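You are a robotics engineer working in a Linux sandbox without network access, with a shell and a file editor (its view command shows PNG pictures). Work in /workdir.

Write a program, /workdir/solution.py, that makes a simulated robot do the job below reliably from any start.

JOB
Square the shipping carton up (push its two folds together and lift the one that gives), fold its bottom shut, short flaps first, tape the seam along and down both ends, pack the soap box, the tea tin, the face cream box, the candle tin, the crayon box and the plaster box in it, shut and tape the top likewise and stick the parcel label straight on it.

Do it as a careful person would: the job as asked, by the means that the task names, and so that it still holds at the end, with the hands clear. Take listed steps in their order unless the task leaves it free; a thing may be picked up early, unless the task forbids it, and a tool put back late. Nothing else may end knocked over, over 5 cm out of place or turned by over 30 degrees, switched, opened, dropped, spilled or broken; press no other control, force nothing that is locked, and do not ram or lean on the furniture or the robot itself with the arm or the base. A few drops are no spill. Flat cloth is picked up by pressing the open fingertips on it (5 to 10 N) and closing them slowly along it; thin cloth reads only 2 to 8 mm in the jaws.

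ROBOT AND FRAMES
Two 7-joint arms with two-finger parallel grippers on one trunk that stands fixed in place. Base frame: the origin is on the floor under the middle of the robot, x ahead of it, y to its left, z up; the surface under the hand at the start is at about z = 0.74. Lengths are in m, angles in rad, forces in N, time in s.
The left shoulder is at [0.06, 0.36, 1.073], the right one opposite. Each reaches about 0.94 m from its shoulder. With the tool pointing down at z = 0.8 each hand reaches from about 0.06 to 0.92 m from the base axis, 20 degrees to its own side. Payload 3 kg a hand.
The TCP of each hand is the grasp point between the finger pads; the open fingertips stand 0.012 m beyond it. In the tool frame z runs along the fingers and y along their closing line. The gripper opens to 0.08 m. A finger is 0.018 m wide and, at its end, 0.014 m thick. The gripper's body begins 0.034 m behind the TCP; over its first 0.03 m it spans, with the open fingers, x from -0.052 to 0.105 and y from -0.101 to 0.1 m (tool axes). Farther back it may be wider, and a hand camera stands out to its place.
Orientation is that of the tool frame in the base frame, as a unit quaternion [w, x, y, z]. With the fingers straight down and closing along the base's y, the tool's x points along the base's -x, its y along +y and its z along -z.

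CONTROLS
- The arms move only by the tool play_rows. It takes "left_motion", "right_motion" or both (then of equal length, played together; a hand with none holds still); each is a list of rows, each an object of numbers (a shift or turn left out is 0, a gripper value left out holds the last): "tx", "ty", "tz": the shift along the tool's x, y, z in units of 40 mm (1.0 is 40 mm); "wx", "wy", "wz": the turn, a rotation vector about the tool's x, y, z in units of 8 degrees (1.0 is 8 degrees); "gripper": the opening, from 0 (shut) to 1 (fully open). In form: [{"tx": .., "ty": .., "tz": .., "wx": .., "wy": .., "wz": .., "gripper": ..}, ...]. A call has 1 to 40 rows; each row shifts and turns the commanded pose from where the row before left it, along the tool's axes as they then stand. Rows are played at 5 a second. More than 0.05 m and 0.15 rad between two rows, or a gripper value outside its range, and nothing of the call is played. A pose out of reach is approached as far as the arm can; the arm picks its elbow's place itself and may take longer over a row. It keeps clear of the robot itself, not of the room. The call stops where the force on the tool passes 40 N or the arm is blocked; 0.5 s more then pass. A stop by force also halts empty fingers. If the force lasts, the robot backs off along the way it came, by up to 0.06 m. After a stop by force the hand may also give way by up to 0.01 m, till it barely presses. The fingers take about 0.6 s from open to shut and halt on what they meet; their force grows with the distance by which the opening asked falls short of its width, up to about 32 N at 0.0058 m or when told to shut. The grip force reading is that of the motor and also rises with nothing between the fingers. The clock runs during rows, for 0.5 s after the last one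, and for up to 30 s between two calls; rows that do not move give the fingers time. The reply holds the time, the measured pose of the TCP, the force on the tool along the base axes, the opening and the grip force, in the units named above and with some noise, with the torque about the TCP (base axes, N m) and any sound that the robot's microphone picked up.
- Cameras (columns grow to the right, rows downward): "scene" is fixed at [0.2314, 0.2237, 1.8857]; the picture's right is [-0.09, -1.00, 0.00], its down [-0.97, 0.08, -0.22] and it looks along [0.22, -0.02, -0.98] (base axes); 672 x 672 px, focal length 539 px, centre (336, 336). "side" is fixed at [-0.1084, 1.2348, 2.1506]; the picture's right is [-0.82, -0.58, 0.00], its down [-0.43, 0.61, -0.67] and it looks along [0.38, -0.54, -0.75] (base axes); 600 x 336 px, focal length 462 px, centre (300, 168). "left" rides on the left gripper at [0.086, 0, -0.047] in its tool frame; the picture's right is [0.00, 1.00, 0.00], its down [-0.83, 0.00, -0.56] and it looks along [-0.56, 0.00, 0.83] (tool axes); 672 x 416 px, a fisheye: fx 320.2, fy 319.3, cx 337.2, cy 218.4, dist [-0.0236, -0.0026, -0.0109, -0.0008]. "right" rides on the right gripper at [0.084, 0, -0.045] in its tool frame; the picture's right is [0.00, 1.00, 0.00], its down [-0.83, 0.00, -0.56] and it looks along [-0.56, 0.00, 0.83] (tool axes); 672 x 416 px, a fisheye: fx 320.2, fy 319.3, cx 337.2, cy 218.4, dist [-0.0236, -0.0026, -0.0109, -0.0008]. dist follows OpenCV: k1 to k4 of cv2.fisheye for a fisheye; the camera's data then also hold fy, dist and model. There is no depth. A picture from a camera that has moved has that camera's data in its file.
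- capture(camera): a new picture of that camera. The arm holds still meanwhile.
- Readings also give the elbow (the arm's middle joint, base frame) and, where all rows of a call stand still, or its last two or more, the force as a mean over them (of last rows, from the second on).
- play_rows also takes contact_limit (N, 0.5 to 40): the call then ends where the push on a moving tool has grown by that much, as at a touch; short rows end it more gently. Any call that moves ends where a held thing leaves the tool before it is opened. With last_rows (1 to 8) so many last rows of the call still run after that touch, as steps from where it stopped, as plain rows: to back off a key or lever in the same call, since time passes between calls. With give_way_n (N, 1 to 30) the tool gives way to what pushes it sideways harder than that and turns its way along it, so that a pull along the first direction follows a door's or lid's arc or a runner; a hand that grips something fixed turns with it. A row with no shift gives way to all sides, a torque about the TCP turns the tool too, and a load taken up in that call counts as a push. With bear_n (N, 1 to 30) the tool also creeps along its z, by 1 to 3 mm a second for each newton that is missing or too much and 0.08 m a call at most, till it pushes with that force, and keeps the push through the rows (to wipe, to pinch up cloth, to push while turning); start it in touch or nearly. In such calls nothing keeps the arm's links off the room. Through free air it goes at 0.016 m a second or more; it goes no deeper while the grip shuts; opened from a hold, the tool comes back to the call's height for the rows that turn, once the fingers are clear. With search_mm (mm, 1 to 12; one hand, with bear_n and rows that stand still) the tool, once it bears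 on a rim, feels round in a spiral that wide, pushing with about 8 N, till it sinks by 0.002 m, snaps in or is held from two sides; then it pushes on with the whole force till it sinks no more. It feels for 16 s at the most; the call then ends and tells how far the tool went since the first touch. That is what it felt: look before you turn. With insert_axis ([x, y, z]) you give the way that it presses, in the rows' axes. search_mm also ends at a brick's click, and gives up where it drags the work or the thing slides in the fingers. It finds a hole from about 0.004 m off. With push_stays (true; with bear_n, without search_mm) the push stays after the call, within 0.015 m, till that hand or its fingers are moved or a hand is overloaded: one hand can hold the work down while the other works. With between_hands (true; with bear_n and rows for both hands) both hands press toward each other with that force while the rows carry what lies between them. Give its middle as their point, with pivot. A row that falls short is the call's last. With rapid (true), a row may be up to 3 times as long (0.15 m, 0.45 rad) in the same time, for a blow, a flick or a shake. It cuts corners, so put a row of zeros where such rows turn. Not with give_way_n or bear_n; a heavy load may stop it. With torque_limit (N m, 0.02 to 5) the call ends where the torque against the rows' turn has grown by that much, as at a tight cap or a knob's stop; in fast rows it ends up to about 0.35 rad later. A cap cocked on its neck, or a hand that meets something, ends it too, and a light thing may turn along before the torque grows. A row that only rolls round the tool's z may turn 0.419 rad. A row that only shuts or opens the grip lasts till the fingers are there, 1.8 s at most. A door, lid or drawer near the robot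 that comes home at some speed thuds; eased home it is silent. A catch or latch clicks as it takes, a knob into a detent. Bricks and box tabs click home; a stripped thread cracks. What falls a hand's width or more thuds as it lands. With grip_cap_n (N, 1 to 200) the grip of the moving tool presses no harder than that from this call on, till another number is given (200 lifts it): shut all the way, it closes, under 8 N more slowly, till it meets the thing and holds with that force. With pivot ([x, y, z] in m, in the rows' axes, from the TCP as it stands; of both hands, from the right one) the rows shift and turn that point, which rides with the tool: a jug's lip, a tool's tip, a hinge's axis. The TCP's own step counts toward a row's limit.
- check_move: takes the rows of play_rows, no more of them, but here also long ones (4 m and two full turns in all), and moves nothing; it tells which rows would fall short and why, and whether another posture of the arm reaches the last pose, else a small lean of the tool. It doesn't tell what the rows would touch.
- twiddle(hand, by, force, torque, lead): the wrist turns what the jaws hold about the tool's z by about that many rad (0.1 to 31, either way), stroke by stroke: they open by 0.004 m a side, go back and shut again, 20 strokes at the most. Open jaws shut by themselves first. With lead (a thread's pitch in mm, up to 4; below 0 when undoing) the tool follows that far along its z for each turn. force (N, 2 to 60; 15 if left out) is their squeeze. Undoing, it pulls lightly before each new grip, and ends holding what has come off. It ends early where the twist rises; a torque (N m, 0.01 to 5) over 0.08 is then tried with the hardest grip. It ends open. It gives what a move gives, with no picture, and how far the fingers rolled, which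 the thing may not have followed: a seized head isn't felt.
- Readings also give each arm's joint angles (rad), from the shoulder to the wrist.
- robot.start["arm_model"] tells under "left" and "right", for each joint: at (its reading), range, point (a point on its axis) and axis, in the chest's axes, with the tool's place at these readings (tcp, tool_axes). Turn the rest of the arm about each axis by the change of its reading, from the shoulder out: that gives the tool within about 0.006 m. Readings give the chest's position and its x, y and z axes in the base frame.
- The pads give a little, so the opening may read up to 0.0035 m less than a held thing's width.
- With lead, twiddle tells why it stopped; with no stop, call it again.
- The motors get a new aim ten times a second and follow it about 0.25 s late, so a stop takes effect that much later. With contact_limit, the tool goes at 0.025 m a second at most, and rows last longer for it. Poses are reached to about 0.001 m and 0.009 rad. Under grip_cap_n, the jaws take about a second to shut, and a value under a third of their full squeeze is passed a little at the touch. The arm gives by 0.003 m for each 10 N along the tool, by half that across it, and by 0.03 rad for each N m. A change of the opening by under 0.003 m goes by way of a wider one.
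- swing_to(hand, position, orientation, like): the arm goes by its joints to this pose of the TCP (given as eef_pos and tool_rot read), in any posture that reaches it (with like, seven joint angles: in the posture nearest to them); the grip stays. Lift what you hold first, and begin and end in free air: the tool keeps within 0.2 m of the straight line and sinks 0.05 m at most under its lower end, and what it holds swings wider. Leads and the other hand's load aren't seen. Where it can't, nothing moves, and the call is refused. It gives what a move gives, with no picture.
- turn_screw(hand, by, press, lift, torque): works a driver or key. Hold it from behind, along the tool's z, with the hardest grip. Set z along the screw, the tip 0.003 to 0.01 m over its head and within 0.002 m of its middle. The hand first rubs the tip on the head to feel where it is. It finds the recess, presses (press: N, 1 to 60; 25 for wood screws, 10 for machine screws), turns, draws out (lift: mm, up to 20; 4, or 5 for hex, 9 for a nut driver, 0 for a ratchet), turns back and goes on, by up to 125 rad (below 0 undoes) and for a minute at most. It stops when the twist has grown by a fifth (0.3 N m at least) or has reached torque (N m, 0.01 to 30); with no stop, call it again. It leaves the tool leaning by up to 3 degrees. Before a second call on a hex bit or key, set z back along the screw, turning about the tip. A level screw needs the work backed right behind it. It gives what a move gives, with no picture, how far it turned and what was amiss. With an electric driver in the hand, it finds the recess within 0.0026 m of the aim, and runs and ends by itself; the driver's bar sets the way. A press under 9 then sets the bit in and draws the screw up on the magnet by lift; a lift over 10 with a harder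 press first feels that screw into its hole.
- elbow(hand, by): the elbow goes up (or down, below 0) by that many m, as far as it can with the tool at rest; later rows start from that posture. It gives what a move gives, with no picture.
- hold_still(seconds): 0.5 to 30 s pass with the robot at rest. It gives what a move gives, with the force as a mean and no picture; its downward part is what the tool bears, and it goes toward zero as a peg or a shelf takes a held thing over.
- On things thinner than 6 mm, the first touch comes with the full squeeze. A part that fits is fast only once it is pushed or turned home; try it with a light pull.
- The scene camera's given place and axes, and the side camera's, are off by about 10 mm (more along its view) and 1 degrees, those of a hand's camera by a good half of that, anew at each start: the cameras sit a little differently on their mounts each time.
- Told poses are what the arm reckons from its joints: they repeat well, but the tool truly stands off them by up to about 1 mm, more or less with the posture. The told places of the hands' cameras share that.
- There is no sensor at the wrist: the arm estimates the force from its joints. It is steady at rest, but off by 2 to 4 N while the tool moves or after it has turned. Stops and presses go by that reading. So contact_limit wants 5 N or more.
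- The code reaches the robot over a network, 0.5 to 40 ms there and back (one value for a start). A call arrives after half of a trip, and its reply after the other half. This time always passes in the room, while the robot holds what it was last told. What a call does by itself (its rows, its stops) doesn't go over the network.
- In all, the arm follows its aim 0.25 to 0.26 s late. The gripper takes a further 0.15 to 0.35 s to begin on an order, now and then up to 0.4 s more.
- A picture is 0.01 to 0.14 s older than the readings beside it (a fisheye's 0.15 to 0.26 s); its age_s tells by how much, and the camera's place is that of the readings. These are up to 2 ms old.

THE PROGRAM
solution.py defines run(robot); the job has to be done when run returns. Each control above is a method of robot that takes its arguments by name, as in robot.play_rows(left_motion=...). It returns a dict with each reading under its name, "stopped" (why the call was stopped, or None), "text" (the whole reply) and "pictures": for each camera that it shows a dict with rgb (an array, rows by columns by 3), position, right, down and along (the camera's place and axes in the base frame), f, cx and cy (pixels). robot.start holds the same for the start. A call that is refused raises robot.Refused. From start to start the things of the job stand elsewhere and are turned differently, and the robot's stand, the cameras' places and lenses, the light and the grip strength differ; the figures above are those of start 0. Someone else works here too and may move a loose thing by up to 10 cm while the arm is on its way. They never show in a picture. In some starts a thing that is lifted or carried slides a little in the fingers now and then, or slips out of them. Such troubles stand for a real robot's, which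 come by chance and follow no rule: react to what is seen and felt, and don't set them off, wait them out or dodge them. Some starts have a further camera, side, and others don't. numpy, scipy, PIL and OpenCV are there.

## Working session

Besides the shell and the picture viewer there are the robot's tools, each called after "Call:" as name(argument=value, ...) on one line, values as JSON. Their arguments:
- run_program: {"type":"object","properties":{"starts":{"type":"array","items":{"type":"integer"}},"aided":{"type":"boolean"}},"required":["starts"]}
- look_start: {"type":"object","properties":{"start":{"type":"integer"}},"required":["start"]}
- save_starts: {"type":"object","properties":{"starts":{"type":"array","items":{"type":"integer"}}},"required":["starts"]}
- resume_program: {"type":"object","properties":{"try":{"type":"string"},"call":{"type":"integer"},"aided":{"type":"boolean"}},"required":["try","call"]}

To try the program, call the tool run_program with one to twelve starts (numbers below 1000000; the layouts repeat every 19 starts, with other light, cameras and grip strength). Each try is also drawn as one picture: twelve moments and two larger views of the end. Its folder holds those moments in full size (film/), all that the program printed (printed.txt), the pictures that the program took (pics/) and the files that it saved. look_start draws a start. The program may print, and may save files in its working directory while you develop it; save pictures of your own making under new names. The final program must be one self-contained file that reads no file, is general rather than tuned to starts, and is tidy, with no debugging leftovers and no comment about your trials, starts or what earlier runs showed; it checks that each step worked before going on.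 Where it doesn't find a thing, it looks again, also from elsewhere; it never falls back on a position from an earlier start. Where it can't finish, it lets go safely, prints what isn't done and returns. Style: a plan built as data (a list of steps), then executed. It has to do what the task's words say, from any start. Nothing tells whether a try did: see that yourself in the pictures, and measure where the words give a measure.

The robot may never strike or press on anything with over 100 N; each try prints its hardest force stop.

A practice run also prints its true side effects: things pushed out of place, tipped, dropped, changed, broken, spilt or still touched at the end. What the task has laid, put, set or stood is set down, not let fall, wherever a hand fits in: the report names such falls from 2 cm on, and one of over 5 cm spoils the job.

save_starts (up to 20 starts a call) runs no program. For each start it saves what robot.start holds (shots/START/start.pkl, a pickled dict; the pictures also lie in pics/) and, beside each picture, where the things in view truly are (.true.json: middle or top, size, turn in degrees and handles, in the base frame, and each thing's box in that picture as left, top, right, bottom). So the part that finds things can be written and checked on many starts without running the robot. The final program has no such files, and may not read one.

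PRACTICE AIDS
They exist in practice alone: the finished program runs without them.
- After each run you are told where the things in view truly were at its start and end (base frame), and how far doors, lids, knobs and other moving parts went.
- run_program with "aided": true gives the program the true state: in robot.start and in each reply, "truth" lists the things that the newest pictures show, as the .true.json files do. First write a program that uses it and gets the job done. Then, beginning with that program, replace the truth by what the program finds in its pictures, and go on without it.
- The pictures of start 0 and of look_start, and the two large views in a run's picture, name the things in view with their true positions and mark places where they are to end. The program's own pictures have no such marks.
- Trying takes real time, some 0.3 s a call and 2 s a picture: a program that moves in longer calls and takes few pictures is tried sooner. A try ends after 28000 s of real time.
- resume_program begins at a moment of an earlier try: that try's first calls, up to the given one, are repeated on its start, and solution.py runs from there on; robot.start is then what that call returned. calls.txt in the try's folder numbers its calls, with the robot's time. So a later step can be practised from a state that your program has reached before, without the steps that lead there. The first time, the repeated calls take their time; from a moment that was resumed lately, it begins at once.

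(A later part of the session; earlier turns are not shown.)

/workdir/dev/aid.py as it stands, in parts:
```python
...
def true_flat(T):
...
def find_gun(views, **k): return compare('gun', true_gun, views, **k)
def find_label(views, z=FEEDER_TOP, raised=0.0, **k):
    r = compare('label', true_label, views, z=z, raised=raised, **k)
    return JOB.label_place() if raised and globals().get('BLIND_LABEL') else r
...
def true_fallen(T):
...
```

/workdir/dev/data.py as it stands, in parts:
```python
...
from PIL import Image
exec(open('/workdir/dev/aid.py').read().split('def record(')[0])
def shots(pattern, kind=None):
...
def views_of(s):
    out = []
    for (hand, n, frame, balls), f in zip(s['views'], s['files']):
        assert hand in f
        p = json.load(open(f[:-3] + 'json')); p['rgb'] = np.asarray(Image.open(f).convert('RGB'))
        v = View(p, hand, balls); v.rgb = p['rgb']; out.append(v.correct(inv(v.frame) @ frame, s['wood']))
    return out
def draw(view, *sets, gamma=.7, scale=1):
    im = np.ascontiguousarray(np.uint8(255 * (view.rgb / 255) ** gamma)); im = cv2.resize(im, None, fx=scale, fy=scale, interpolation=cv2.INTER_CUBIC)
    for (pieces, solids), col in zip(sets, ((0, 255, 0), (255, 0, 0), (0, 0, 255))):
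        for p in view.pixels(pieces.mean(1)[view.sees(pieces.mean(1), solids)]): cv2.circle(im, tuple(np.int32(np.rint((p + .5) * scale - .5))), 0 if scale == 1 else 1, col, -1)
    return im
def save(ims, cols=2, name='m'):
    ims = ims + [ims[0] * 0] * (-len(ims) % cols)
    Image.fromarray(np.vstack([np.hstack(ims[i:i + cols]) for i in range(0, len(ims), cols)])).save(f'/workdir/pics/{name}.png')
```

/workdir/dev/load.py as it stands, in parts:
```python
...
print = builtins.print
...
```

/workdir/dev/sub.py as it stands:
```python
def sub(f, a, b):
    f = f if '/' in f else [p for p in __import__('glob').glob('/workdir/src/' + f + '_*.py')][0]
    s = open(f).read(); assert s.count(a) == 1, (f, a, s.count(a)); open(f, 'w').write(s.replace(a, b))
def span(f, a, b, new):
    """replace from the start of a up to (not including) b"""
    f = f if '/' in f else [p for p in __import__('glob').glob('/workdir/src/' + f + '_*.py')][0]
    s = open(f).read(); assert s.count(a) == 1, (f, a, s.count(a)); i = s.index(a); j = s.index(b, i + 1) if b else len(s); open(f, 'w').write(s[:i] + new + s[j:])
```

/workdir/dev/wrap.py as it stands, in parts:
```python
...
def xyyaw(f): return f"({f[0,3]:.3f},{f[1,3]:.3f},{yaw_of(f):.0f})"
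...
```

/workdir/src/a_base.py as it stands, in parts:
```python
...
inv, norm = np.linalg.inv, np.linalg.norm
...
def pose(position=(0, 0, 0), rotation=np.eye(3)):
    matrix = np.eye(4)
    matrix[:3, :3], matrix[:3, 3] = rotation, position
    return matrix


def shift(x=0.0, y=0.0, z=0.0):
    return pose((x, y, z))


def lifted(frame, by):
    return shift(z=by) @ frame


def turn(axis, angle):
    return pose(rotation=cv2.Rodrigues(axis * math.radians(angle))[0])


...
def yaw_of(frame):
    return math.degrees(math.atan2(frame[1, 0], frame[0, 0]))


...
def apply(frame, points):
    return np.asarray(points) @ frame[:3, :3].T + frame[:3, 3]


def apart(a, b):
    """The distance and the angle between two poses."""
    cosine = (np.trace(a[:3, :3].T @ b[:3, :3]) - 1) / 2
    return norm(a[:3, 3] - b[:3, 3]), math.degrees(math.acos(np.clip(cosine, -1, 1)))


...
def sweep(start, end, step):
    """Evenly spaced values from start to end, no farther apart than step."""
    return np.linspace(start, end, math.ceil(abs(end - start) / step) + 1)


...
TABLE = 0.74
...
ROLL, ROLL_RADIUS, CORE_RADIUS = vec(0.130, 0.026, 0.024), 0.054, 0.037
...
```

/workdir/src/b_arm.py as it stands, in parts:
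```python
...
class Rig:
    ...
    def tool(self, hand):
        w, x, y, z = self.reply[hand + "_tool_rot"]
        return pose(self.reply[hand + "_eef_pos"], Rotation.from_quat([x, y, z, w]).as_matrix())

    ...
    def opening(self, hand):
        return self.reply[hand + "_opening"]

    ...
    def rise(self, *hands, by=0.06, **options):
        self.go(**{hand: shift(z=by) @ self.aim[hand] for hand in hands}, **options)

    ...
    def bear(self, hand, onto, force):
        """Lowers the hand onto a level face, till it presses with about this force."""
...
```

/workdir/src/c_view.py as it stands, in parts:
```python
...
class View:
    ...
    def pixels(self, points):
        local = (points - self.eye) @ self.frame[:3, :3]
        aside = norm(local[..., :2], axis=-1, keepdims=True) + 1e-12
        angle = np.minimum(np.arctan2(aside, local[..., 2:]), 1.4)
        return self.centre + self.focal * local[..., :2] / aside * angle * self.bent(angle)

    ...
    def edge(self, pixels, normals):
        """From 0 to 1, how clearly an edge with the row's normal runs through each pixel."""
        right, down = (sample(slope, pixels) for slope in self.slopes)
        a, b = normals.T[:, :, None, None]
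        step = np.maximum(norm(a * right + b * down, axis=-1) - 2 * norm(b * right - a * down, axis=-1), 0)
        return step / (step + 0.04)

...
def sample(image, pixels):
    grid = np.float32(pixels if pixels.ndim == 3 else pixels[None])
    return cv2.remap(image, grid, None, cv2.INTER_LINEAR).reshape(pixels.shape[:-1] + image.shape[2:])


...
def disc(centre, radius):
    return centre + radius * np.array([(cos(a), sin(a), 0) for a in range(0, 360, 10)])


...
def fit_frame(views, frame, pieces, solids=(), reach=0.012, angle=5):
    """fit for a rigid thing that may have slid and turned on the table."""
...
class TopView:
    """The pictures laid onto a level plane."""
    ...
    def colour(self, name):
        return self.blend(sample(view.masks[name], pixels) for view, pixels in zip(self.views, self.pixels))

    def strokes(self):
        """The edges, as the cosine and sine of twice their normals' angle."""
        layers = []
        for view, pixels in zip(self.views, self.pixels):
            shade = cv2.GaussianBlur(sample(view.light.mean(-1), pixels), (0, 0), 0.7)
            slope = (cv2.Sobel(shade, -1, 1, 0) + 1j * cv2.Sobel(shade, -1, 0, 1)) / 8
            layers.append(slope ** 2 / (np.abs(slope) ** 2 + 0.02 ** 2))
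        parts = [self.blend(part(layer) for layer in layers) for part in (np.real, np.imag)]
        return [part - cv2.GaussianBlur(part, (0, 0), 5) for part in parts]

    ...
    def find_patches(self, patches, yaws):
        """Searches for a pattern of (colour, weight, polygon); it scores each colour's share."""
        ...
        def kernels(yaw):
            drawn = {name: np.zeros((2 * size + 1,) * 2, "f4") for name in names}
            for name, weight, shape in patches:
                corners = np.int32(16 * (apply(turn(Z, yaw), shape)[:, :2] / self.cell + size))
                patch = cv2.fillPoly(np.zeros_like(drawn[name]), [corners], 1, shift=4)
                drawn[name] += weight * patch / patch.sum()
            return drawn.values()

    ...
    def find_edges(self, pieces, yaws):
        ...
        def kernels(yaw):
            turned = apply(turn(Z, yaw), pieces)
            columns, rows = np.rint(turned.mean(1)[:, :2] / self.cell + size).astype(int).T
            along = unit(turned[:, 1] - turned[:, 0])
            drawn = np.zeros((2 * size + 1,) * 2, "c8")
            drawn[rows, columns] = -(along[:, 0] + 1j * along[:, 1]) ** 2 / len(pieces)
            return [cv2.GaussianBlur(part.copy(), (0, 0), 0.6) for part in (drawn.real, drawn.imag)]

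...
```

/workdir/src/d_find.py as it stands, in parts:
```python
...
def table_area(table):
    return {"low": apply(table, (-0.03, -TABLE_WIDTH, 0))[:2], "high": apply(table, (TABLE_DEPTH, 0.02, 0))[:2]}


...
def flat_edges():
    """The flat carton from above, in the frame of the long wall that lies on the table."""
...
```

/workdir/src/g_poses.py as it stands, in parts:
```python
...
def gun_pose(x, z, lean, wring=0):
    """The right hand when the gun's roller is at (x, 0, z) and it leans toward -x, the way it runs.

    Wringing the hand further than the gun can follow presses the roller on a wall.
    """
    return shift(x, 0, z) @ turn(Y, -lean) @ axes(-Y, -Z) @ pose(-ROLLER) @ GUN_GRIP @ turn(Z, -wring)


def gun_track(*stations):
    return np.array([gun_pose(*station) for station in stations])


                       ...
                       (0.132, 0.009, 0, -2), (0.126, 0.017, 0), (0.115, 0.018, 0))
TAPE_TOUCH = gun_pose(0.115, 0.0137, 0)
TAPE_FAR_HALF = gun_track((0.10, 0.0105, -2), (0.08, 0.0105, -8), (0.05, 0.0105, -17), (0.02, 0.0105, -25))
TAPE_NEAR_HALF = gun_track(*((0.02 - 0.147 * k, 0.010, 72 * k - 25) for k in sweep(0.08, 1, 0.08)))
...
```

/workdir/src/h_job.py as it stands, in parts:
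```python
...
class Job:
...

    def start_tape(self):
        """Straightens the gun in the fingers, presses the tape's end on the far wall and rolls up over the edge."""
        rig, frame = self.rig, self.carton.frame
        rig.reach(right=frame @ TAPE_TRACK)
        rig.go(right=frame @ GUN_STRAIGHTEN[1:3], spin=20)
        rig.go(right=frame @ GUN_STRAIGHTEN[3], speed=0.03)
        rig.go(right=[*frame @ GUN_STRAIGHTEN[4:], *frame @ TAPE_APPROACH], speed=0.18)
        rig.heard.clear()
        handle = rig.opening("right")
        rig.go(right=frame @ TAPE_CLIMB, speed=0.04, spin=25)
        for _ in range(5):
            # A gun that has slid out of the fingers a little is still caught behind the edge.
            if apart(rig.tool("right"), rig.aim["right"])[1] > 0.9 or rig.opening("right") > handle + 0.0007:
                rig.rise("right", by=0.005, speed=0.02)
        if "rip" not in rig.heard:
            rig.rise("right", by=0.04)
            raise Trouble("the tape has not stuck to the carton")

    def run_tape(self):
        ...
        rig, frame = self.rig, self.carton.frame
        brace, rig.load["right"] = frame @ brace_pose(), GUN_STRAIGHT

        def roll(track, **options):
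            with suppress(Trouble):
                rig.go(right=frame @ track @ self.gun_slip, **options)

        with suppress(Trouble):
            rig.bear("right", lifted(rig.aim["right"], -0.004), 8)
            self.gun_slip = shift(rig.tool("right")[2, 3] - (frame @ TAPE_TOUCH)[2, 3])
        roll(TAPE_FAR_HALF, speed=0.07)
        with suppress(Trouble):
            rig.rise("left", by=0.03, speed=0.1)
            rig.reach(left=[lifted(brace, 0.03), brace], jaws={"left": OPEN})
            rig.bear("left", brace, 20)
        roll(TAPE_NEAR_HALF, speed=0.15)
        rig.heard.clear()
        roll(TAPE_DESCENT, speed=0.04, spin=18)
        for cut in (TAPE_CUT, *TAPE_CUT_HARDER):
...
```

```bash
cd /workdir && cp -r src bak/src_0930 && python3 - <<'E'
exec(open('dev/sub.py').read())
span('h', '''        for _ in range(5):
            # A gun that has slid''', '''        if "rip" not in rig.heard:''', '''        self.unhook_gun(handle, 0.9)
''')
sub('h', '''    def start_tape(self):''', '''    def unhook_gun(self, handle, twist):
        """Lifts the gun while it pries the jaws or twists the hand; True if it did.

        The roller of a gun that has slid out of the fingers a little catches behind the carton's edge.
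        """
        rig, rises = self.rig, 0
        while rises < 5 and (rig.opening("right") > handle + 0.0007
                             or apart(rig.tool("right"), rig.aim["right"])[1] > twist):
            rig.rise("right", by=0.005, speed=0.02)
            rises += 1
        return rises > 0

    def start_tape(self):''')
sub('h', '''            rig.bear("right", lifted(rig.aim["right"], -0.004), 8)
            self.gun_slip = shift(rig.tool("right")[2, 3] - (frame @ TAPE_TOUCH)[2, 3])
''', '''            handle = rig.opening("right")
            for _ in range(3):
                rig.bear("right", lifted(rig.aim["right"], -0.004), 8)
                self.gun_slip = shift(rig.tool("right")[2, 3] - (frame @ TAPE_TOUCH)[2, 3])
                roll(TAPE_ONSET, speed=0.04)
                if not self.unhook_gun(handle, 2):
                    break
''')
sub('g', '''TAPE_TOUCH = gun_pose(0.115, 0.0137, 0)
TAPE_FAR_HALF = gun_track((0.10, 0.0105, -2), (0.08, 0.0105, -8),''', '''TAPE_TOUCH, TAPE_ONSET = gun_track((0.115, 0.0137, 0), (0.097, 0.0105, 0))
TAPE_FAR_HALF = gun_track((0.08, 0.0105, -8),''')
E
cat dev/load.py; cat > /tmp/t_flat.py <<'E'
exec(open('/workdir/dev/data.py').read())
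for s in shots('0[56]*', 'flat'):
    v = views_of(s); area = s['args'][0]
    try: f = true_flat(s['truth'])
    except Exception: continue
    frame = TopView(v, TABLE + 0.011, cell=0.003, **area).find_edges(flat_edges(), range(0, 360, 2))[0]
    frame[2, 3] = TABLE
    a = fit_frame(v, frame, flat_edges(), reach=0.008, angle=2.5); b = fit_frame(v, f, flat_edges(), reach=0.008, angle=2.5)
    alts = [fit_frame(v, f @ shift(x, y), flat_edges(), reach=0.008, angle=2.5)[1] for x, y in ((0,.089),(0,-.089),(0,.102),(0,-.102),(.17,0),(-.17,0),(.07,0),(-.07,0))] + [fit_frame(v, f @ shift(.17) @ turn(Z, 180), flat_edges(), reach=0.008, angle=2.5)[1]]
    print(s['name'], len(v), ((inv(f) @ a[0])[:2, 3] * 1000).round(), round(yaw_of(inv(f) @ a[0])), round(a[1], 2), round(b[1], 2), np.round(alts, 2))
E
time python3 /tmp/t_flat.py
```

```text
import glob, pickle, sys, time
for f in sorted(glob.glob('/workdir/src/*.py')) + ['/workdir/dev/wrap.py']:
    exec(compile(open(f).read(), f, 'exec'))
print = builtins.print
FOUND = {s: dict(zip('table tray leaflet gun label flat'.split(), f)) if not isinstance(f, dict) else f for s, f in pickle.load(open('/workdir/dev/found.pkl', 'rb')).items()}
START = pickle.load(open('/workdir/shots/0/start.pkl', 'rb'))
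051_0:0 step 0 10 [4. 0.] 0 0.44 0.44 [0.31 0.31 0.28 0.31 0.2  0.23 0.21 0.21 0.25]
051_1:0 step 0 10 [-3.  1.] 1 0.45 0.45 [0.31 0.33 0.3  0.33 0.2  0.27 0.22 0.22 0.29]
051_2:0 step 0 10 [-2.  1.] 0 0.42 0.42 [0.35 0.29 0.28 0.29 0.21 0.25 0.2  0.23 0.25]
051_3:0 step 0 10 [-5.  2.] 0 0.35 0.35 [0.25 0.25 0.22 0.25 0.18 0.2  0.15 0.17 0.21]
051_4:0 step 0 10 [-5.  3.] 0 0.42 0.42 [0.29 0.3  0.28 0.29 0.21 0.25 0.18 0.22 0.25]
051_6:0 step 0 10 [-3.  3.] 0 0.4 0.4 [0.29 0.3  0.28 0.25 0.18 0.25 0.17 0.19 0.24]
051_7:0 step 0 10 [-4.  3.] 0 0.4 0.4 [0.28 0.3  0.27 0.27 0.19 0.22 0.16 0.19 0.24]
051_8:0 step 0 10 [-4.  2.] 0 0.4 0.4 [0.31 0.28 0.29 0.26 0.18 0.24 0.17 0.2  0.22]
052_2:0 step 0 10 [-1.  1.] 0 0.42 0.42 [0.35 0.29 0.28 0.29 0.21 0.25 0.18 0.23 0.25]
052_2:9 step 1 2 [4. 0.] 0 0.39 0.39 [0.34 0.31 0.29 0.31 0.19 0.23 0.14 0.18 0.19]
052_2:10 step 2 2 [-2.  0.] 0 0.42 0.42 [0.3  0.3  0.26 0.26 0.2  0.22 0.18 0.21 0.21]
052_3:0 step 0 10 [-6.  1.] 0 0.36 0.36 [0.25 0.25 0.22 0.25 0.19 0.2  0.16 0.17 0.21]
052_3:9 step 1 2 [ 1. -1.] 0 0.34 0.35 [0.23 0.25 0.2  0.25 0.16 0.2  0.13 0.16 0.16]
052_3:10 step 2 2 [-5.  1.] 0 0.37 0.37 [0.24 0.29 0.23 0.26 0.18 0.21 0.17 0.19 0.2 ]
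052_4:0 step 0 10 [-5.  3.] 0 0.43 0.43 [0.29 0.31 0.29 0.29 0.22 0.24 0.18 0.22 0.25]
052_4:9 step 1 2 [-3.  1.] 0 0.39 0.39 [0.27 0.27 0.26 0.27 0.19 0.21 0.17 0.2  0.23]
052_4:10 step 2 2 [-3. -2.] 0 0.39 0.39 [0.29 0.33 0.28 0.3  0.2  0.25 0.17 0.21 0.23]
052_8:0 step 0 10 [-4.  2.] 0 0.39 0.39 [0.3  0.28 0.29 0.26 0.19 0.24 0.17 0.2  0.23]
052_8:9 step 1 2 [ 1. -0.] 0 0.37 0.37 [0.29 0.26 0.27 0.25 0.19 0.24 0.15 0.18 0.19]
052_8:10 step 2 2 [1. 2.] 0 0.38 0.38 [0.3  0.31 0.28 0.29 0.19 0.23 0.15 0.2  0.21]
053_2:0 step 0 10 [-3.  1.] 0 0.41 0.41 [0.34 0.28 0.3  0.28 0.21 0.25 0.19 0.24 0.25]
053_2:9 step 1 2 [3. 0.] 0 0.37 0.37 [0.34 0.31 0.29 0.32 0.19 0.21 0.14 0.18 0.19]
053_2:10 step 1 2 [-3.  0.] 0 0.4 0.4 [0.29 0.3  0.28 0.27 0.18 0.21 0.16 0.2  0.2 ]
053_2:11 step 1 2 [ 4. -0.] 0 0.38 0.38 [0.27 0.23 0.25 0.22 0.19 0.2  0.16 0.16 0.18]
053_2:12 step 1 2 [-3.  1.] 0 0.4 0.4 [0.28 0.31 0.27 0.28 0.19 0.22 0.15 0.19 0.21]
053_4:0 step 0 10 [-5.  3.] 0 0.43 0.43 [0.29 0.3  0.25 0.3  0.22 0.24 0.19 0.22 0.25]
053_4:9 step 1 2 [-3.  0.] 0 0.4 0.4 [0.26 0.26 0.26 0.25 0.19 0.23 0.17 0.21 0.23]
053_4:10 step 1 2 [-3.  2.] 0 0.41 0.41 [0.29 0.32 0.29 0.31 0.2  0.26 0.17 0.23 0.23]
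056_11:0 step 0 10 [-4.  1.] 0 0.38 0.38 [0.29 0.28 0.27 0.26 0.19 0.2  0.18 0.18 0.23]
056_11:9 step 1 2 [3. 1.] 0 0.36 0.36 [0.26 0.26 0.24 0.23 0.21 0.23 0.14 0.16 0.2 ]
056_11:10 step 1 2 [-3.  1.] 0 0.36 0.37 [0.25 0.3  0.24 0.29 0.17 0.2  0.14 0.18 0.2 ]
056_2:0 step 0 10 [-2.  1.] 0 0.42 0.42 [0.35 0.29 0.28 0.29 0.21 0.26 0.18 0.23 0.25]
056_2:9 step 1 2 [ 3. -3.] 0 0.37 0.37 [0.34 0.31 0.28 0.31 0.18 0.21 0.14 0.18 0.2 ]
056_2:10 step 1 2 [-3.  0.] 0 0.41 0.41 [0.31 0.31 0.29 0.31 0.19 0.24 0.18 0.2  0.22]
056_5:0 step 0 10 [-5.  0.] 0 0.4 0.4 [0.28 0.29 0.26 0.26 0.2  0.23 0.17 0.19 0.24]
056_5:9 step 1 2 [3. 1.] 0 0.37 0.37 [0.25 0.24 0.24 0.23 0.18 0.22 0.15 0.17 0.2 ]
056_5:10 step 1 2 [-4.  1.] 0 0.41 0.41 [0.29 0.31 0.26 0.28 0.18 0.27 0.17 0.21 0.23]
056_8:0 step 0 10 [2. 2.] 0 0.38 0.38 [0.29 0.28 0.28 0.26 0.19 0.23 0.17 0.19 0.22]
056_8:9 step 1 2 [1. 1.] 0 0.37 0.37 [0.28 0.26 0.27 0.25 0.19 0.25 0.15 0.18 0.19]
056_8:10 step 1 2 [1. 2.] 0 0.39 0.39 [0.31 0.32 0.28 0.29 0.21 0.23 0.16 0.21 0.2 ]
063_38:0 step 0 10 [4. 1.] 0 0.41 0.41 [0.29 0.29 0.26 0.29 0.19 0.2  0.18 0.19 0.22]
063_38:9 step 1 2 [5. 1.] 0 0.38 0.37 [0.27 0.24 0.23 0.25 0.18 0.18 0.15 0.17 0.17]
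063_38:10 step 1 2 [5. 1.] 0 0.35 0.35 [0.25 0.28 0.24 0.25 0.16 0.21 0.13 0.18 0.18]
063_39:0 step 0 10 [-4.  1.] 1 0.45 0.45 [0.31 0.33 0.27 0.32 0.2  0.26 0.22 0.22 0.28]
063_39:9 step 1 2 [-4.  1.] 0 0.4 0.4 [0.27 0.27 0.25 0.25 0.17 0.23 0.17 0.21 0.21]
063_39:10 step 1 2 [-5.  2.] 0 0.38 0.38 [0.25 0.3  0.25 0.27 0.17 0.23 0.15 0.18 0.21]
063_39:11 step 1 2 [-2.  3.] 0 0.35 0.36 [0.25 0.26 0.24 0.26 0.17 0.21 0.13 0.17 0.2 ]
063_39:12 step 1 2 [-5.  2.] 0 0.37 0.37 [0.27 0.3  0.23 0.3  0.17 0.23 0.15 0.18 0.22]
063_40:0 step 0 10 [-5.  2.] 0 0.41 0.41 [0.35 0.29 0.31 0.29 0.2  0.26 0.17 0.22 0.25]
063_40:9 step 1 2 [ 2. -3.] 0 0.38 0.38 [0.35 0.32 0.28 0.32 0.21 0.22 0.14 0.18 0.19]
063_40:10 step 1 2 [-4.  1.] 0 0.41 0.41 [0.31 0.3  0.29 0.27 0.19 0.22 0.16 0.21 0.22]
063_41:0 step 0 10 [-3.  2.] 0 0.39 0.39 [0.29 0.28 0.25 0.28 0.19 0.22 0.17 0.19 0.23]
063_41:9 step 1 2 [-3.  2.] 0 0.35 0.34 [0.25 0.25 0.23 0.24 0.15 0.21 0.14 0.17 0.19]
063_41:10 step 1 2 [1. 2.] 0 0.4 0.4 [0.27 0.3  0.25 0.3  0.21 0.23 0.21 0.21 0.24]
064_42:0 step 0 10 [-3.  2.] 0 0.42 0.42 [0.29 0.3  0.24 0.3  0.22 0.23 0.19 0.22 0.25]
064_42:9 step 1 2 [1. 3.] 0 0.41 0.41 [0.26 0.27 0.23 0.24 0.22 0.23 0.19 0.23 0.23]
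064_42:10 step 1 2 [-4. -3.] 0 0.41 0.41 [0.25 0.34 0.24 0.32 0.25 0.25 0.2  0.23 0.25]
064_43:0 step 0 10 [-5.  3.] 0 0.37 0.37 [0.25 0.26 0.23 0.24 0.19 0.23 0.16 0.17 0.23]
064_43:9 step 0 20 [-4.  3.] 0 0.38 0.38 [0.26 0.27 0.24 0.25 0.19 0.22 0.16 0.17 0.22]
064_43:18 step 1 2 [3. 1.] 0 0.36 0.36 [0.24 0.22 0.23 0.2  0.18 0.24 0.17 0.15 0.19]
064_43:19 step 1 2 [-4.  2.] 0 0.37 0.37 [0.27 0.29 0.24 0.28 0.23 0.25 0.16 0.21 0.2 ]
064_44:0 step 0 10 [-4.  2.] 0 0.41 0.41 [0.3  0.3  0.29 0.27 0.19 0.25 0.17 0.2  0.25]
064_44:9 step 1 2 [-1.  1.] 0 0.39 0.39 [0.27 0.26 0.26 0.29 0.18 0.24 0.16 0.19 0.21]
064_44:10 step 1 2 [0. 2.] 0 0.4 0.4 [0.27 0.39 0.26 0.38 0.17 0.26 0.16 0.2  0.21]
064_44:11 step 1 2 [ -0. -89.] 0 0.37 0.38 [0.26 0.37 0.24 0.35 0.21 0.28 0.16 0.18 0.24]
064_44:12 step 1 2 [-3.  2.] 0 0.45 0.45 [0.34 0.3  0.29 0.3  0.2  0.25 0.2  0.23 0.23]
064_44:13 step 1 2 [-0.  0.] 0 0.39 0.39 [0.33 0.34 0.27 0.33 0.19 0.24 0.16 0.18 0.2 ]
064_44:14 step 1 2 [-3.  2.] 0 0.4 0.4 [0.29 0.38 0.26 0.37 0.18 0.25 0.16 0.19 0.21]
064_45:0 step 0 10 [-2.  2.] 0 0.4 0.4 [0.27 0.29 0.24 0.29 0.19 0.22 0.16 0.18 0.23]
064_45:9 step 1 2 [5. 2.] 0 0.38 0.38 [0.25 0.25 0.25 0.23 0.17 0.21 0.14 0.18 0.18]
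064_45:10 step 1 2 [ 0. -1.] 1 0.42 0.42 [0.28 0.37 0.25 0.33 0.18 0.26 0.19 0.23 0.24]
065_43:0 step 0 10 [-4.  3.] 0 0.37 0.37 [0.26 0.27 0.23 0.25 0.19 0.23 0.15 0.18 0.23]
065_43:9 step 0 20 [-4.  3.] 0 0.37 0.37 [0.25 0.27 0.24 0.25 0.18 0.22 0.15 0.17 0.23]
065_45:0 step 0 10 [-1.  2.] 0 0.4 0.4 [0.27 0.29 0.25 0.29 0.2  0.22 0.17 0.18 0.23]
066_38:0 step 0 10 [5. 1.] 0 0.41 0.41 [0.28 0.29 0.26 0.29 0.19 0.2  0.18 0.19 0.22]
066_41:0 step 0 10 [2. 2.] 0 0.39 0.39 [0.28 0.28 0.25 0.28 0.2  0.22 0.17 0.19 0.23]
066_43:0 step 0 10 [-1.  3.] 0 0.37 0.36 [0.25 0.26 0.23 0.24 0.18 0.23 0.15 0.18 0.23]
066_43:9 step 0 20 [-5.  3.] 0 0.37 0.37 [0.25 0.27 0.24 0.24 0.18 0.22 0.16 0.17 0.23]
066_45:0 step 0 10 [-2.  1.] 0 0.4 0.4 [0.27 0.3  0.24 0.3  0.2  0.21 0.17 0.18 0.23]
real	6m55.517s
user	10m49.799s
sys	0m1.836s
```

```bash
cd /workdir && cat > /tmp/t.py <<'E'
exec(open('/workdir/dev/data.py').read())
ims=[]
for s in shots('064_start44', 'flat'):
    if s['name'].split()[0][-3:] not in (':10', ':11'): continue
    v = views_of(s); f = true_flat(s['truth']); print(xyyaw(f))
    ims += [draw(x, (apply(f, flat_edges()), []), (apply(f @ shift(0, -.089), flat_edges()), [])) for x in v]
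save(ims)
E
python3 /tmp/t.py; dev/lg 064_start44 1 2 | head -50
```

```text
(0.449,0.163,-89)
(0.449,0.163,-89)
--- 064_start44
== 1 make room round the flat carton (call 20,cpu 17,08:38)
 #21 play9 t=37.2 L(.473,.194,.967) F(1,-2,3) o4.0 R(.472,-.006,.965) F(2,4,3) o3.6 | 
FLAT (.484,.161,-90) err [1. 1.] 0
 #25 play4 t=42.0 L(.472,.190,.779) F(-1,-2,0) o4.0 R(.470,-.009,.777) F(1,4,0) o3.6 | 
 #26 play4 t=43.3 L(.472,.189,.765) F(0,-3,5) o4.0 R(.471,-.008,.767) F(0,3,13) o3.6 | 
 #27 play5 t=44.8 L(.440,.193,.766) F(4,-3,6) o4.4 R(.440,-.006,.767) F(6,2,10) o2.8 | C=450,163,742,-89,0 
 #28 play2 t=45.9 L(.438,.193,.824) F(0,-1,1) o4.0 R(.436,-.005,.822) F(1,5,0) o3.6 | 
 #29 play11 t=48.6 L(.450,.264,.974) F(-1,-2,-0) o30.0 R(.400,-.065,.988) F(2,2,1) o79.6 | 
FLAT (.451,.163,-89) err [ 2. -0.] 0
== 2 square the carton up (call 32,cpu 21,08:39)
WAY right .19 swings 0
WAY left .04 swings 1 [-.4 -.4 .6 2.7 .5 .8 -1.8] [-.6 .3 .6 2.7 -.1 .1 -1.5]
 #33 play5 t=56.9 R(.455,-.100,.796) F(1,1,1) o79.6 | 
 #34 play1 t=57.8 L(.450,.265,1.014) F(1,-3,1) o30.0 | 
 #35 swin t=59.7 L(.449,.303,.824) F(1,-2,2) o30.0 | 
 #36 play1 t=61.2 L(.449,.303,.783) F(-1,-2,1) o30.0 | 
 #37 play2 t=62.1 L(.448,.304,.766) F(1,-1,2) o30.0 R(.456,-.100,.773) F(1,0,2) o79.6 | 
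 #38 play15 t=64.0 L(.449,.304,.754) F(1,-2,-1) o30.0 R(.455,-.100,.768) F(3,-0,1) o79.6 | STOP stopped in row 7 (left hand): the force on the tool passed its limit at 40 N
TROUBLE square:1623>go:479
Trouble in the step 'square the carton up': stopped in row 7 (left hand): the force on the tool passed its limit at 40 N
 #40 play1 t=65.2 L(.449,.303,.754) F(1,-2,-1) o40.0 | 
 #41 play13 t=68.3 L(.449,.303,.953) F(1,-3,-0) o40.0 R(.455,-.101,.968) F(1,1,-1) o79.6 | 
== 1 make room round the flat carton (call 41,cpu 25,08:39)
 #42 play11 t=71.7 L(.440,.191,.967) F(1,-3,-0) o4.0 R(.439,-.008,.967) F(1,0,1) o3.2 | 
FLAT (.360,.162,-89) err [-89. -1.] 0
 #46 play5 t=76.0 L(.352,.190,.780) F(2,-1,1) o4.0 R(.350,-.008,.778) F(1,4,2) o3.2 | 
 #47 play4 t=77.4 L(.352,.191,.767) F(0,-2,8) o3.2 R(.349,-.009,.766) F(-2,0,15) o3.2 | 
 #48 play10 t=79.9 L(.439,.192,.765) F(-4,2,10) o2.8 R(.434,-.007,.766) F(-4,2,13) o2.8 | C=537,163,742,-90,0 
 #49 play2 t=80.8 L(.440,.191,.823) F(2,-2,0) o4.0 R(.436,-.007,.822) F(2,2,1) o3.2 | 
 #50 play11 t=83.5 L(.450,.263,.973) F(0,-2,1) o30.0 R(.399,-.067,.988) F(3,1,1) o80.0 | 
FLAT (.540,.166,-90) err [2. 3.] 0
TROUBLE lay_out:1601
Trouble in the step 'make room round the flat carton': the flat carton has not followed the hands
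 #55 play1 t=87.4 L(.451,.263,.973) F(1,-2,1) o40.0 | 
 #56 play7 t=89.3 L(.451,.263,1.069) F(0,-2,-1) o40.0 R(.399,-.067,1.070) F(-1,-0,-0) o80.0 | 
== 1 make room round the flat carton (call 56,cpu 29,08:40)
 #57 play11 t=92.9 L(.526,.195,.964) F(-1,-3,1) o4.0 R(.525,-.004,.967) F(1,4,0) o4.0 | 
FLAT (.538,.163,-91) err [0. 0.] 0
 #61 play4 t=97.2 L(.525,.192,.776) F(1,-2,2) o4.0 R(.523,-.007,.779) F(0,3,0) o4.0 | 
 #62 play4 t=98.5 L(.525,.192,.764) F(-1,-2,13) o4.0 R(.523,-.007,.767) F(-3,0,12) o4.0 | 
 #63 play10 t=101.0 L(.441,.185,.765) F(5,-1,8) o4.0 R(.439,-.015,.767) F(3,4,8) o3.6 | C=453,155,742,-90,0 
 #64 play2 t=101.9 L(.439,.185,.822) F(0,-3,-2) o4.0 R(.436,-.014,.823) F(2,4,-0) o4.0 | 
WAY left .03 swings 1 [-.7 .4 1. 2.6 0. .5 -1.3] [ .1 -.3 .1 2.7 .3 .7 -1.6]
 #65 play11 t=104.9 R(.399,-.073,.989) F(0,1,-1) o79.6 | 
 #66 play1 t=106.1 L(.439,.184,.862) F(2,-3,2) o30.0 | 
 #67 swin t=108.7 L(.450,.257,1.013) F(1,-3,0) o30.0 | 
 #68 play1 t=109.4 L(.449,.257,.973) F(0,-1,1) o30.0 | 
FLAT (.454,.158,-90) err [2. 3.] 0
== 2 square the carton up (call 71,cpu 33,08:41)
```

View /workdir/pics/m.png

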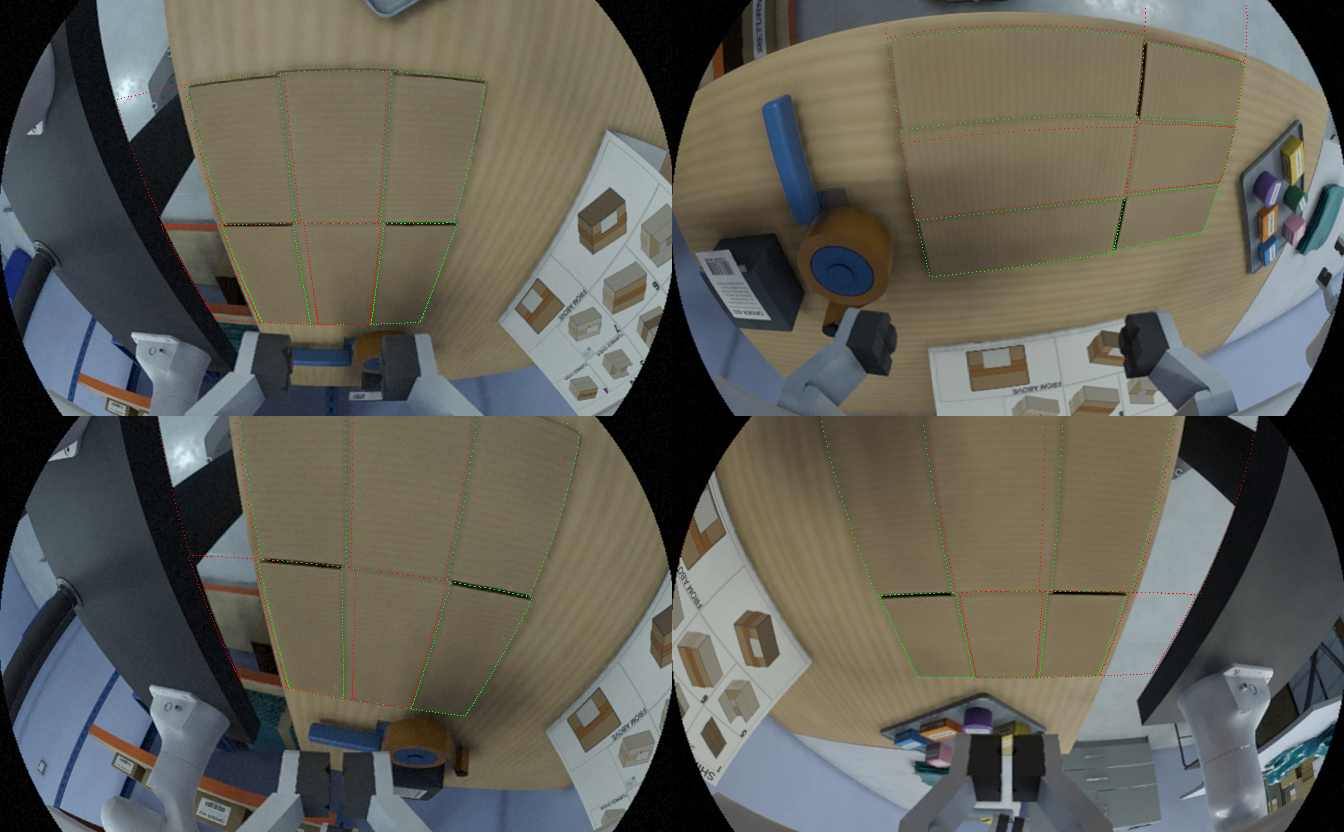

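```bash
cd /workdir && python3 - <<'E'
exec(open('dev/sub.py').read())
sub('c', '''        """The edges, as the cosine and sine of twice their normals' angle."""''', '''        """The edges on wood and card, as the cosine and sine of twice their normals' angle."""''')
sub('c', '''        return [part - cv2.GaussianBlur(part, (0, 0), 5) for part in parts]''', '''        brown = cv2.dilate(np.uint8(self.colour("wood") > 0.6), np.ones((3, 3)))
        return [brown * (part - cv2.GaussianBlur(part, (0, 0), 5)) for part in parts]''')
E
cat > /tmp/t_flat.py <<'E'
exec(open('/workdir/dev/data.py').read())
out=[]
for s in [*shots('06[34]*', 'flat'), *shots('056*', 'flat')]:
    v = views_of(s); area = s['args'][0]
    try: f = true_flat(s['truth'])
    except Exception: continue
    top = TopView(v, TABLE + 0.011, cell=0.003, **area); keep = {}
    def search(layers, kernels, yaws):
        sc = np.max([sum(cv2.filter2D(l, -1, k, borderType=cv2.BORDER_CONSTANT) for l, k in zip(layers, kernels(y))) for y in yaws], 0)
        near = norm(top.points[..., :2] - f[:2, 3], axis=-1) < .02
        return sc[near].max(), sc[~near].max()
    top.search = search
    a, b = top.find_edges(flat_edges(), [2 * round(yaw_of(f) / 2) + d for d in (-2, 0, 2)])
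    out.append(f"{s['name'].split()[0][4:]} {a:.2f}/{b:.2f}")
print('; '.join(out))
E
time python3 /tmp/t_flat.py
```

```text
38:0 0.27/0.17; 38:9 0.28/0.19; 38:10 0.26/0.19; 39:0 0.29/0.19; 39:9 0.27/0.21; 39:10 0.27/0.21; 39:11 0.27/0.20; 39:12 0.27/0.21; 40:0 0.26/0.19; 40:9 0.25/0.21; 40:10 0.29/0.22; 41:0 0.26/0.17; 41:9 0.26/0.17; 41:10 0.29/0.19; 42:0 0.27/0.18; 42:9 0.27/0.20; 42:10 0.29/0.24; 43:0 0.24/0.16; 43:9 0.24/0.17; 43:18 0.25/0.18; 43:19 0.29/0.20; 44:0 0.27/0.18; 44:9 0.28/0.21; 44:10 0.27/0.22; 44:11 0.28/0.24; 44:12 0.33/0.21; 44:13 0.28/0.26; 44:14 0.28/0.23; 45:0 0.26/0.19; 45:9 0.26/0.20; 45:10 0.29/0.20; 11:0 0.22/0.17; 11:9 0.26/0.20; 11:10 0.27/0.21; 2:0 0.27/0.19; 2:9 0.26/0.22; 2:10 0.28/0.21; 5:0 0.23/0.16; 5:9 0.22/0.18; 5:10 0.30/0.22; 8:0 0.25/0.17; 8:9 0.24/0.19; 8:10 0.27/0.22
real	0m22.980s
user	0m21.807s
sys	0m1.161s
```

```bash
cd /workdir && python3 - <<'E'
exec(open('dev/sub.py').read())
sub('c', '''"""The edges on wood and card, as''', '''"""The edges amid wood and card, as''')
sub('c', '''        brown = cv2.dilate(np.uint8(self.colour("wood") > 0.6), np.ones((3, 3)))
''', '''        brown = cv2.erode(cv2.dilate(np.uint8(self.colour("wood") > 0.6), np.ones((5, 5))), np.ones((11, 11)))
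''')
E
time python3 /tmp/t_flat.py
```

```text
38:0 0.27/0.17; 38:9 0.28/0.19; 38:10 0.26/0.19; 39:0 0.26/0.18; 39:9 0.24/0.20; 39:10 0.27/0.20; 39:11 0.25/0.17; 39:12 0.27/0.20; 40:0 0.26/0.18; 40:9 0.25/0.19; 40:10 0.29/0.22; 41:0 0.26/0.16; 41:9 0.23/0.15; 41:10 0.26/0.19; 42:0 0.25/0.18; 42:9 0.23/0.20; 42:10 0.28/0.20; 43:0 0.24/0.16; 43:9 0.24/0.17; 43:18 0.25/0.18; 43:19 0.29/0.21; 44:0 0.27/0.18; 44:9 0.28/0.21; 44:10 0.25/0.21; 44:11 0.26/0.19; 44:12 0.33/0.20; 44:13 0.28/0.22; 44:14 0.28/0.21; 45:0 0.25/0.18; 45:9 0.24/0.17; 45:10 0.24/0.18; 11:0 0.22/0.17; 11:9 0.24/0.18; 11:10 0.27/0.21; 2:0 0.27/0.18; 2:9 0.25/0.19; 2:10 0.28/0.21; 5:0 0.23/0.16; 5:9 0.22/0.18; 5:10 0.30/0.22; 8:0 0.24/0.17; 8:9 0.23/0.17; 8:10 0.27/0.22
real	0m22.948s
user	0m22.026s
sys	0m1.121s
```

```bash
cd /workdir && python3 - <<'E'
exec(open('dev/sub.py').read())
sub('d', '''def find_label(views''', '''GUN_SPOTS = {"blue": np.array(list(itertools.product(sweep(-0.058, 0.056, 0.017), (-0.009, 0.009), (-0.015, 0.015)))),
             "orange": np.concatenate([disc(ROLL * (1, 1, side), ROLL_RADIUS)[::2] for side in (-1, 1)])}


def gun_likeness(views, frames):
    """For each frame, from 0 to 1, how much of a gun there shows in its colours."""
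    likeness = 1
    for colour, spots in GUN_SPOTS.items():
        points = spots @ frames[:, :3, :3].transpose(0, 2, 1) + frames[:, None, :3, 3]
        seen, right = np.transpose(sum(sample(np.dstack([view.clear, view.clear * view.masks[colour]]),
                                              view.pixels(points)) for view in views))
        likeness *= np.sqrt((right / (seen + 0.5)).mean(0))
    return likeness


def find_fallen_gun(views, **area):
    """The gun however it lies: chance poses about the most likely places of its roll, bred to ever better ones."""
    chance, centre = np.random.default_rng(0), pose(-ROLL * (1, 1, 0))
    patches = [("orange", 1, disc(0, ROLL_RADIUS)), ("blue", 0.5, disc(0, ROLL_RADIUS))]
    frames = np.array([TopView(views, TABLE + z, **area).find_patches(patches, [0])[0] for z in sweep(0.03, 0.27, 0.03)])
    for reach, angle in zip(np.geomspace(0.012, 0.0006, 16), [9, *np.geomspace(0.5, 0.008, 15)]):
        young = np.repeat(frames, (8000 if angle > 1 else 1200) // len(frames), axis=0)
        young[:, :3, :3] = young[:, :3, :3] @ Rotation.from_rotvec(chance.normal(0, angle, (len(young), 3))).as_matrix()
        young[:, :3, 3] += chance.normal(0, reach, (len(young), 3))
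        frames = np.concatenate([frames, young])
        likeness = gun_likeness(views, frames @ centre)
        frames = frames[np.argsort(-likeness)[:30]]
    print('like', likeness.max().round(2))
    return frames[0] @ centre if likeness.max() > 0.3 else None


def find_label(views''')
E
sed -i "s/exec(open('\/workdir\/dev\/aid.py').read().split('def record(')\[0\])/exec(open('\/workdir\/dev\/aid.py').read().split('def record(')[0]); exec('def true_fallen(' + open('\/workdir\/dev\/aid.py').read().split('def true_fallen(')[1].split('\\\\n#END')[0])/" dev/data.py
cat > /tmp/t.py <<'E'
exec(open('/workdir/dev/data.py').read())
ims=[]
for s in shots('066*', 'fallen'):
    V = views_of(s); f = true_fallen(s['truth']); area = table_area(s['args'][0])
    for v in (V[:10], V[10:], V):
        t = time.time(); g = find_fallen_gun(v, **area); d = inv(f) @ g
        print(s['name'], len(v), (d[:3, 3] * 1000).round(), Rotation.from_matrix(d[:3, :3]).as_rotvec(True).round(), round(time.time() - t, 1))
    if '45' in s['name']:
        P = np.concatenate(list(GUN_SPOTS.values()))[:, None].repeat(2, 1)
        for x in V[10:]: ims += [draw(x, (apply(f, P), []), (apply(g, P), [])), np.uint8(255 * np.dstack([x.masks['orange'], x.clear * .2, x.masks['blue']]))]
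save(ims)
E
python3 /tmp/t.py
```

```text
like 0.63
066_41:10 step 0 10 [ 7. -9. -6.] [-36.  -6.   1.] 2.0
like 0.59
066_41:10 step 0 3 [  8. -10.  -6.] [-39.  -1.   0.] 0.7
like 0.64
066_41:10 step 0 13 [ 7. -9. -6.] [-36.  -6.   1.] 2.6
like 0.54
066_43:19 step 0 10 [10. -0. -2.] [-13.  -9.   1.] 2.0
like 0.6
066_43:19 step 0 3 [10.  3. -4.] [1. 2. 0.] 0.7
like 0.57
066_43:19 step 0 13 [ 8. -4. -4.] [-30.  -2.  -0.] 2.7
like 0.54
066_45:10 step 0 10 [ 195.   46. -474.] [-96. 121. -64.] 2.0
like 0.54
066_45:10 step 0 3 [ 7. 12. -1.] [65.  6.  2.] 0.7
like 0.56
066_45:10 step 0 13 [12.  3. -4.] [61.  3.  1.] 2.6
```

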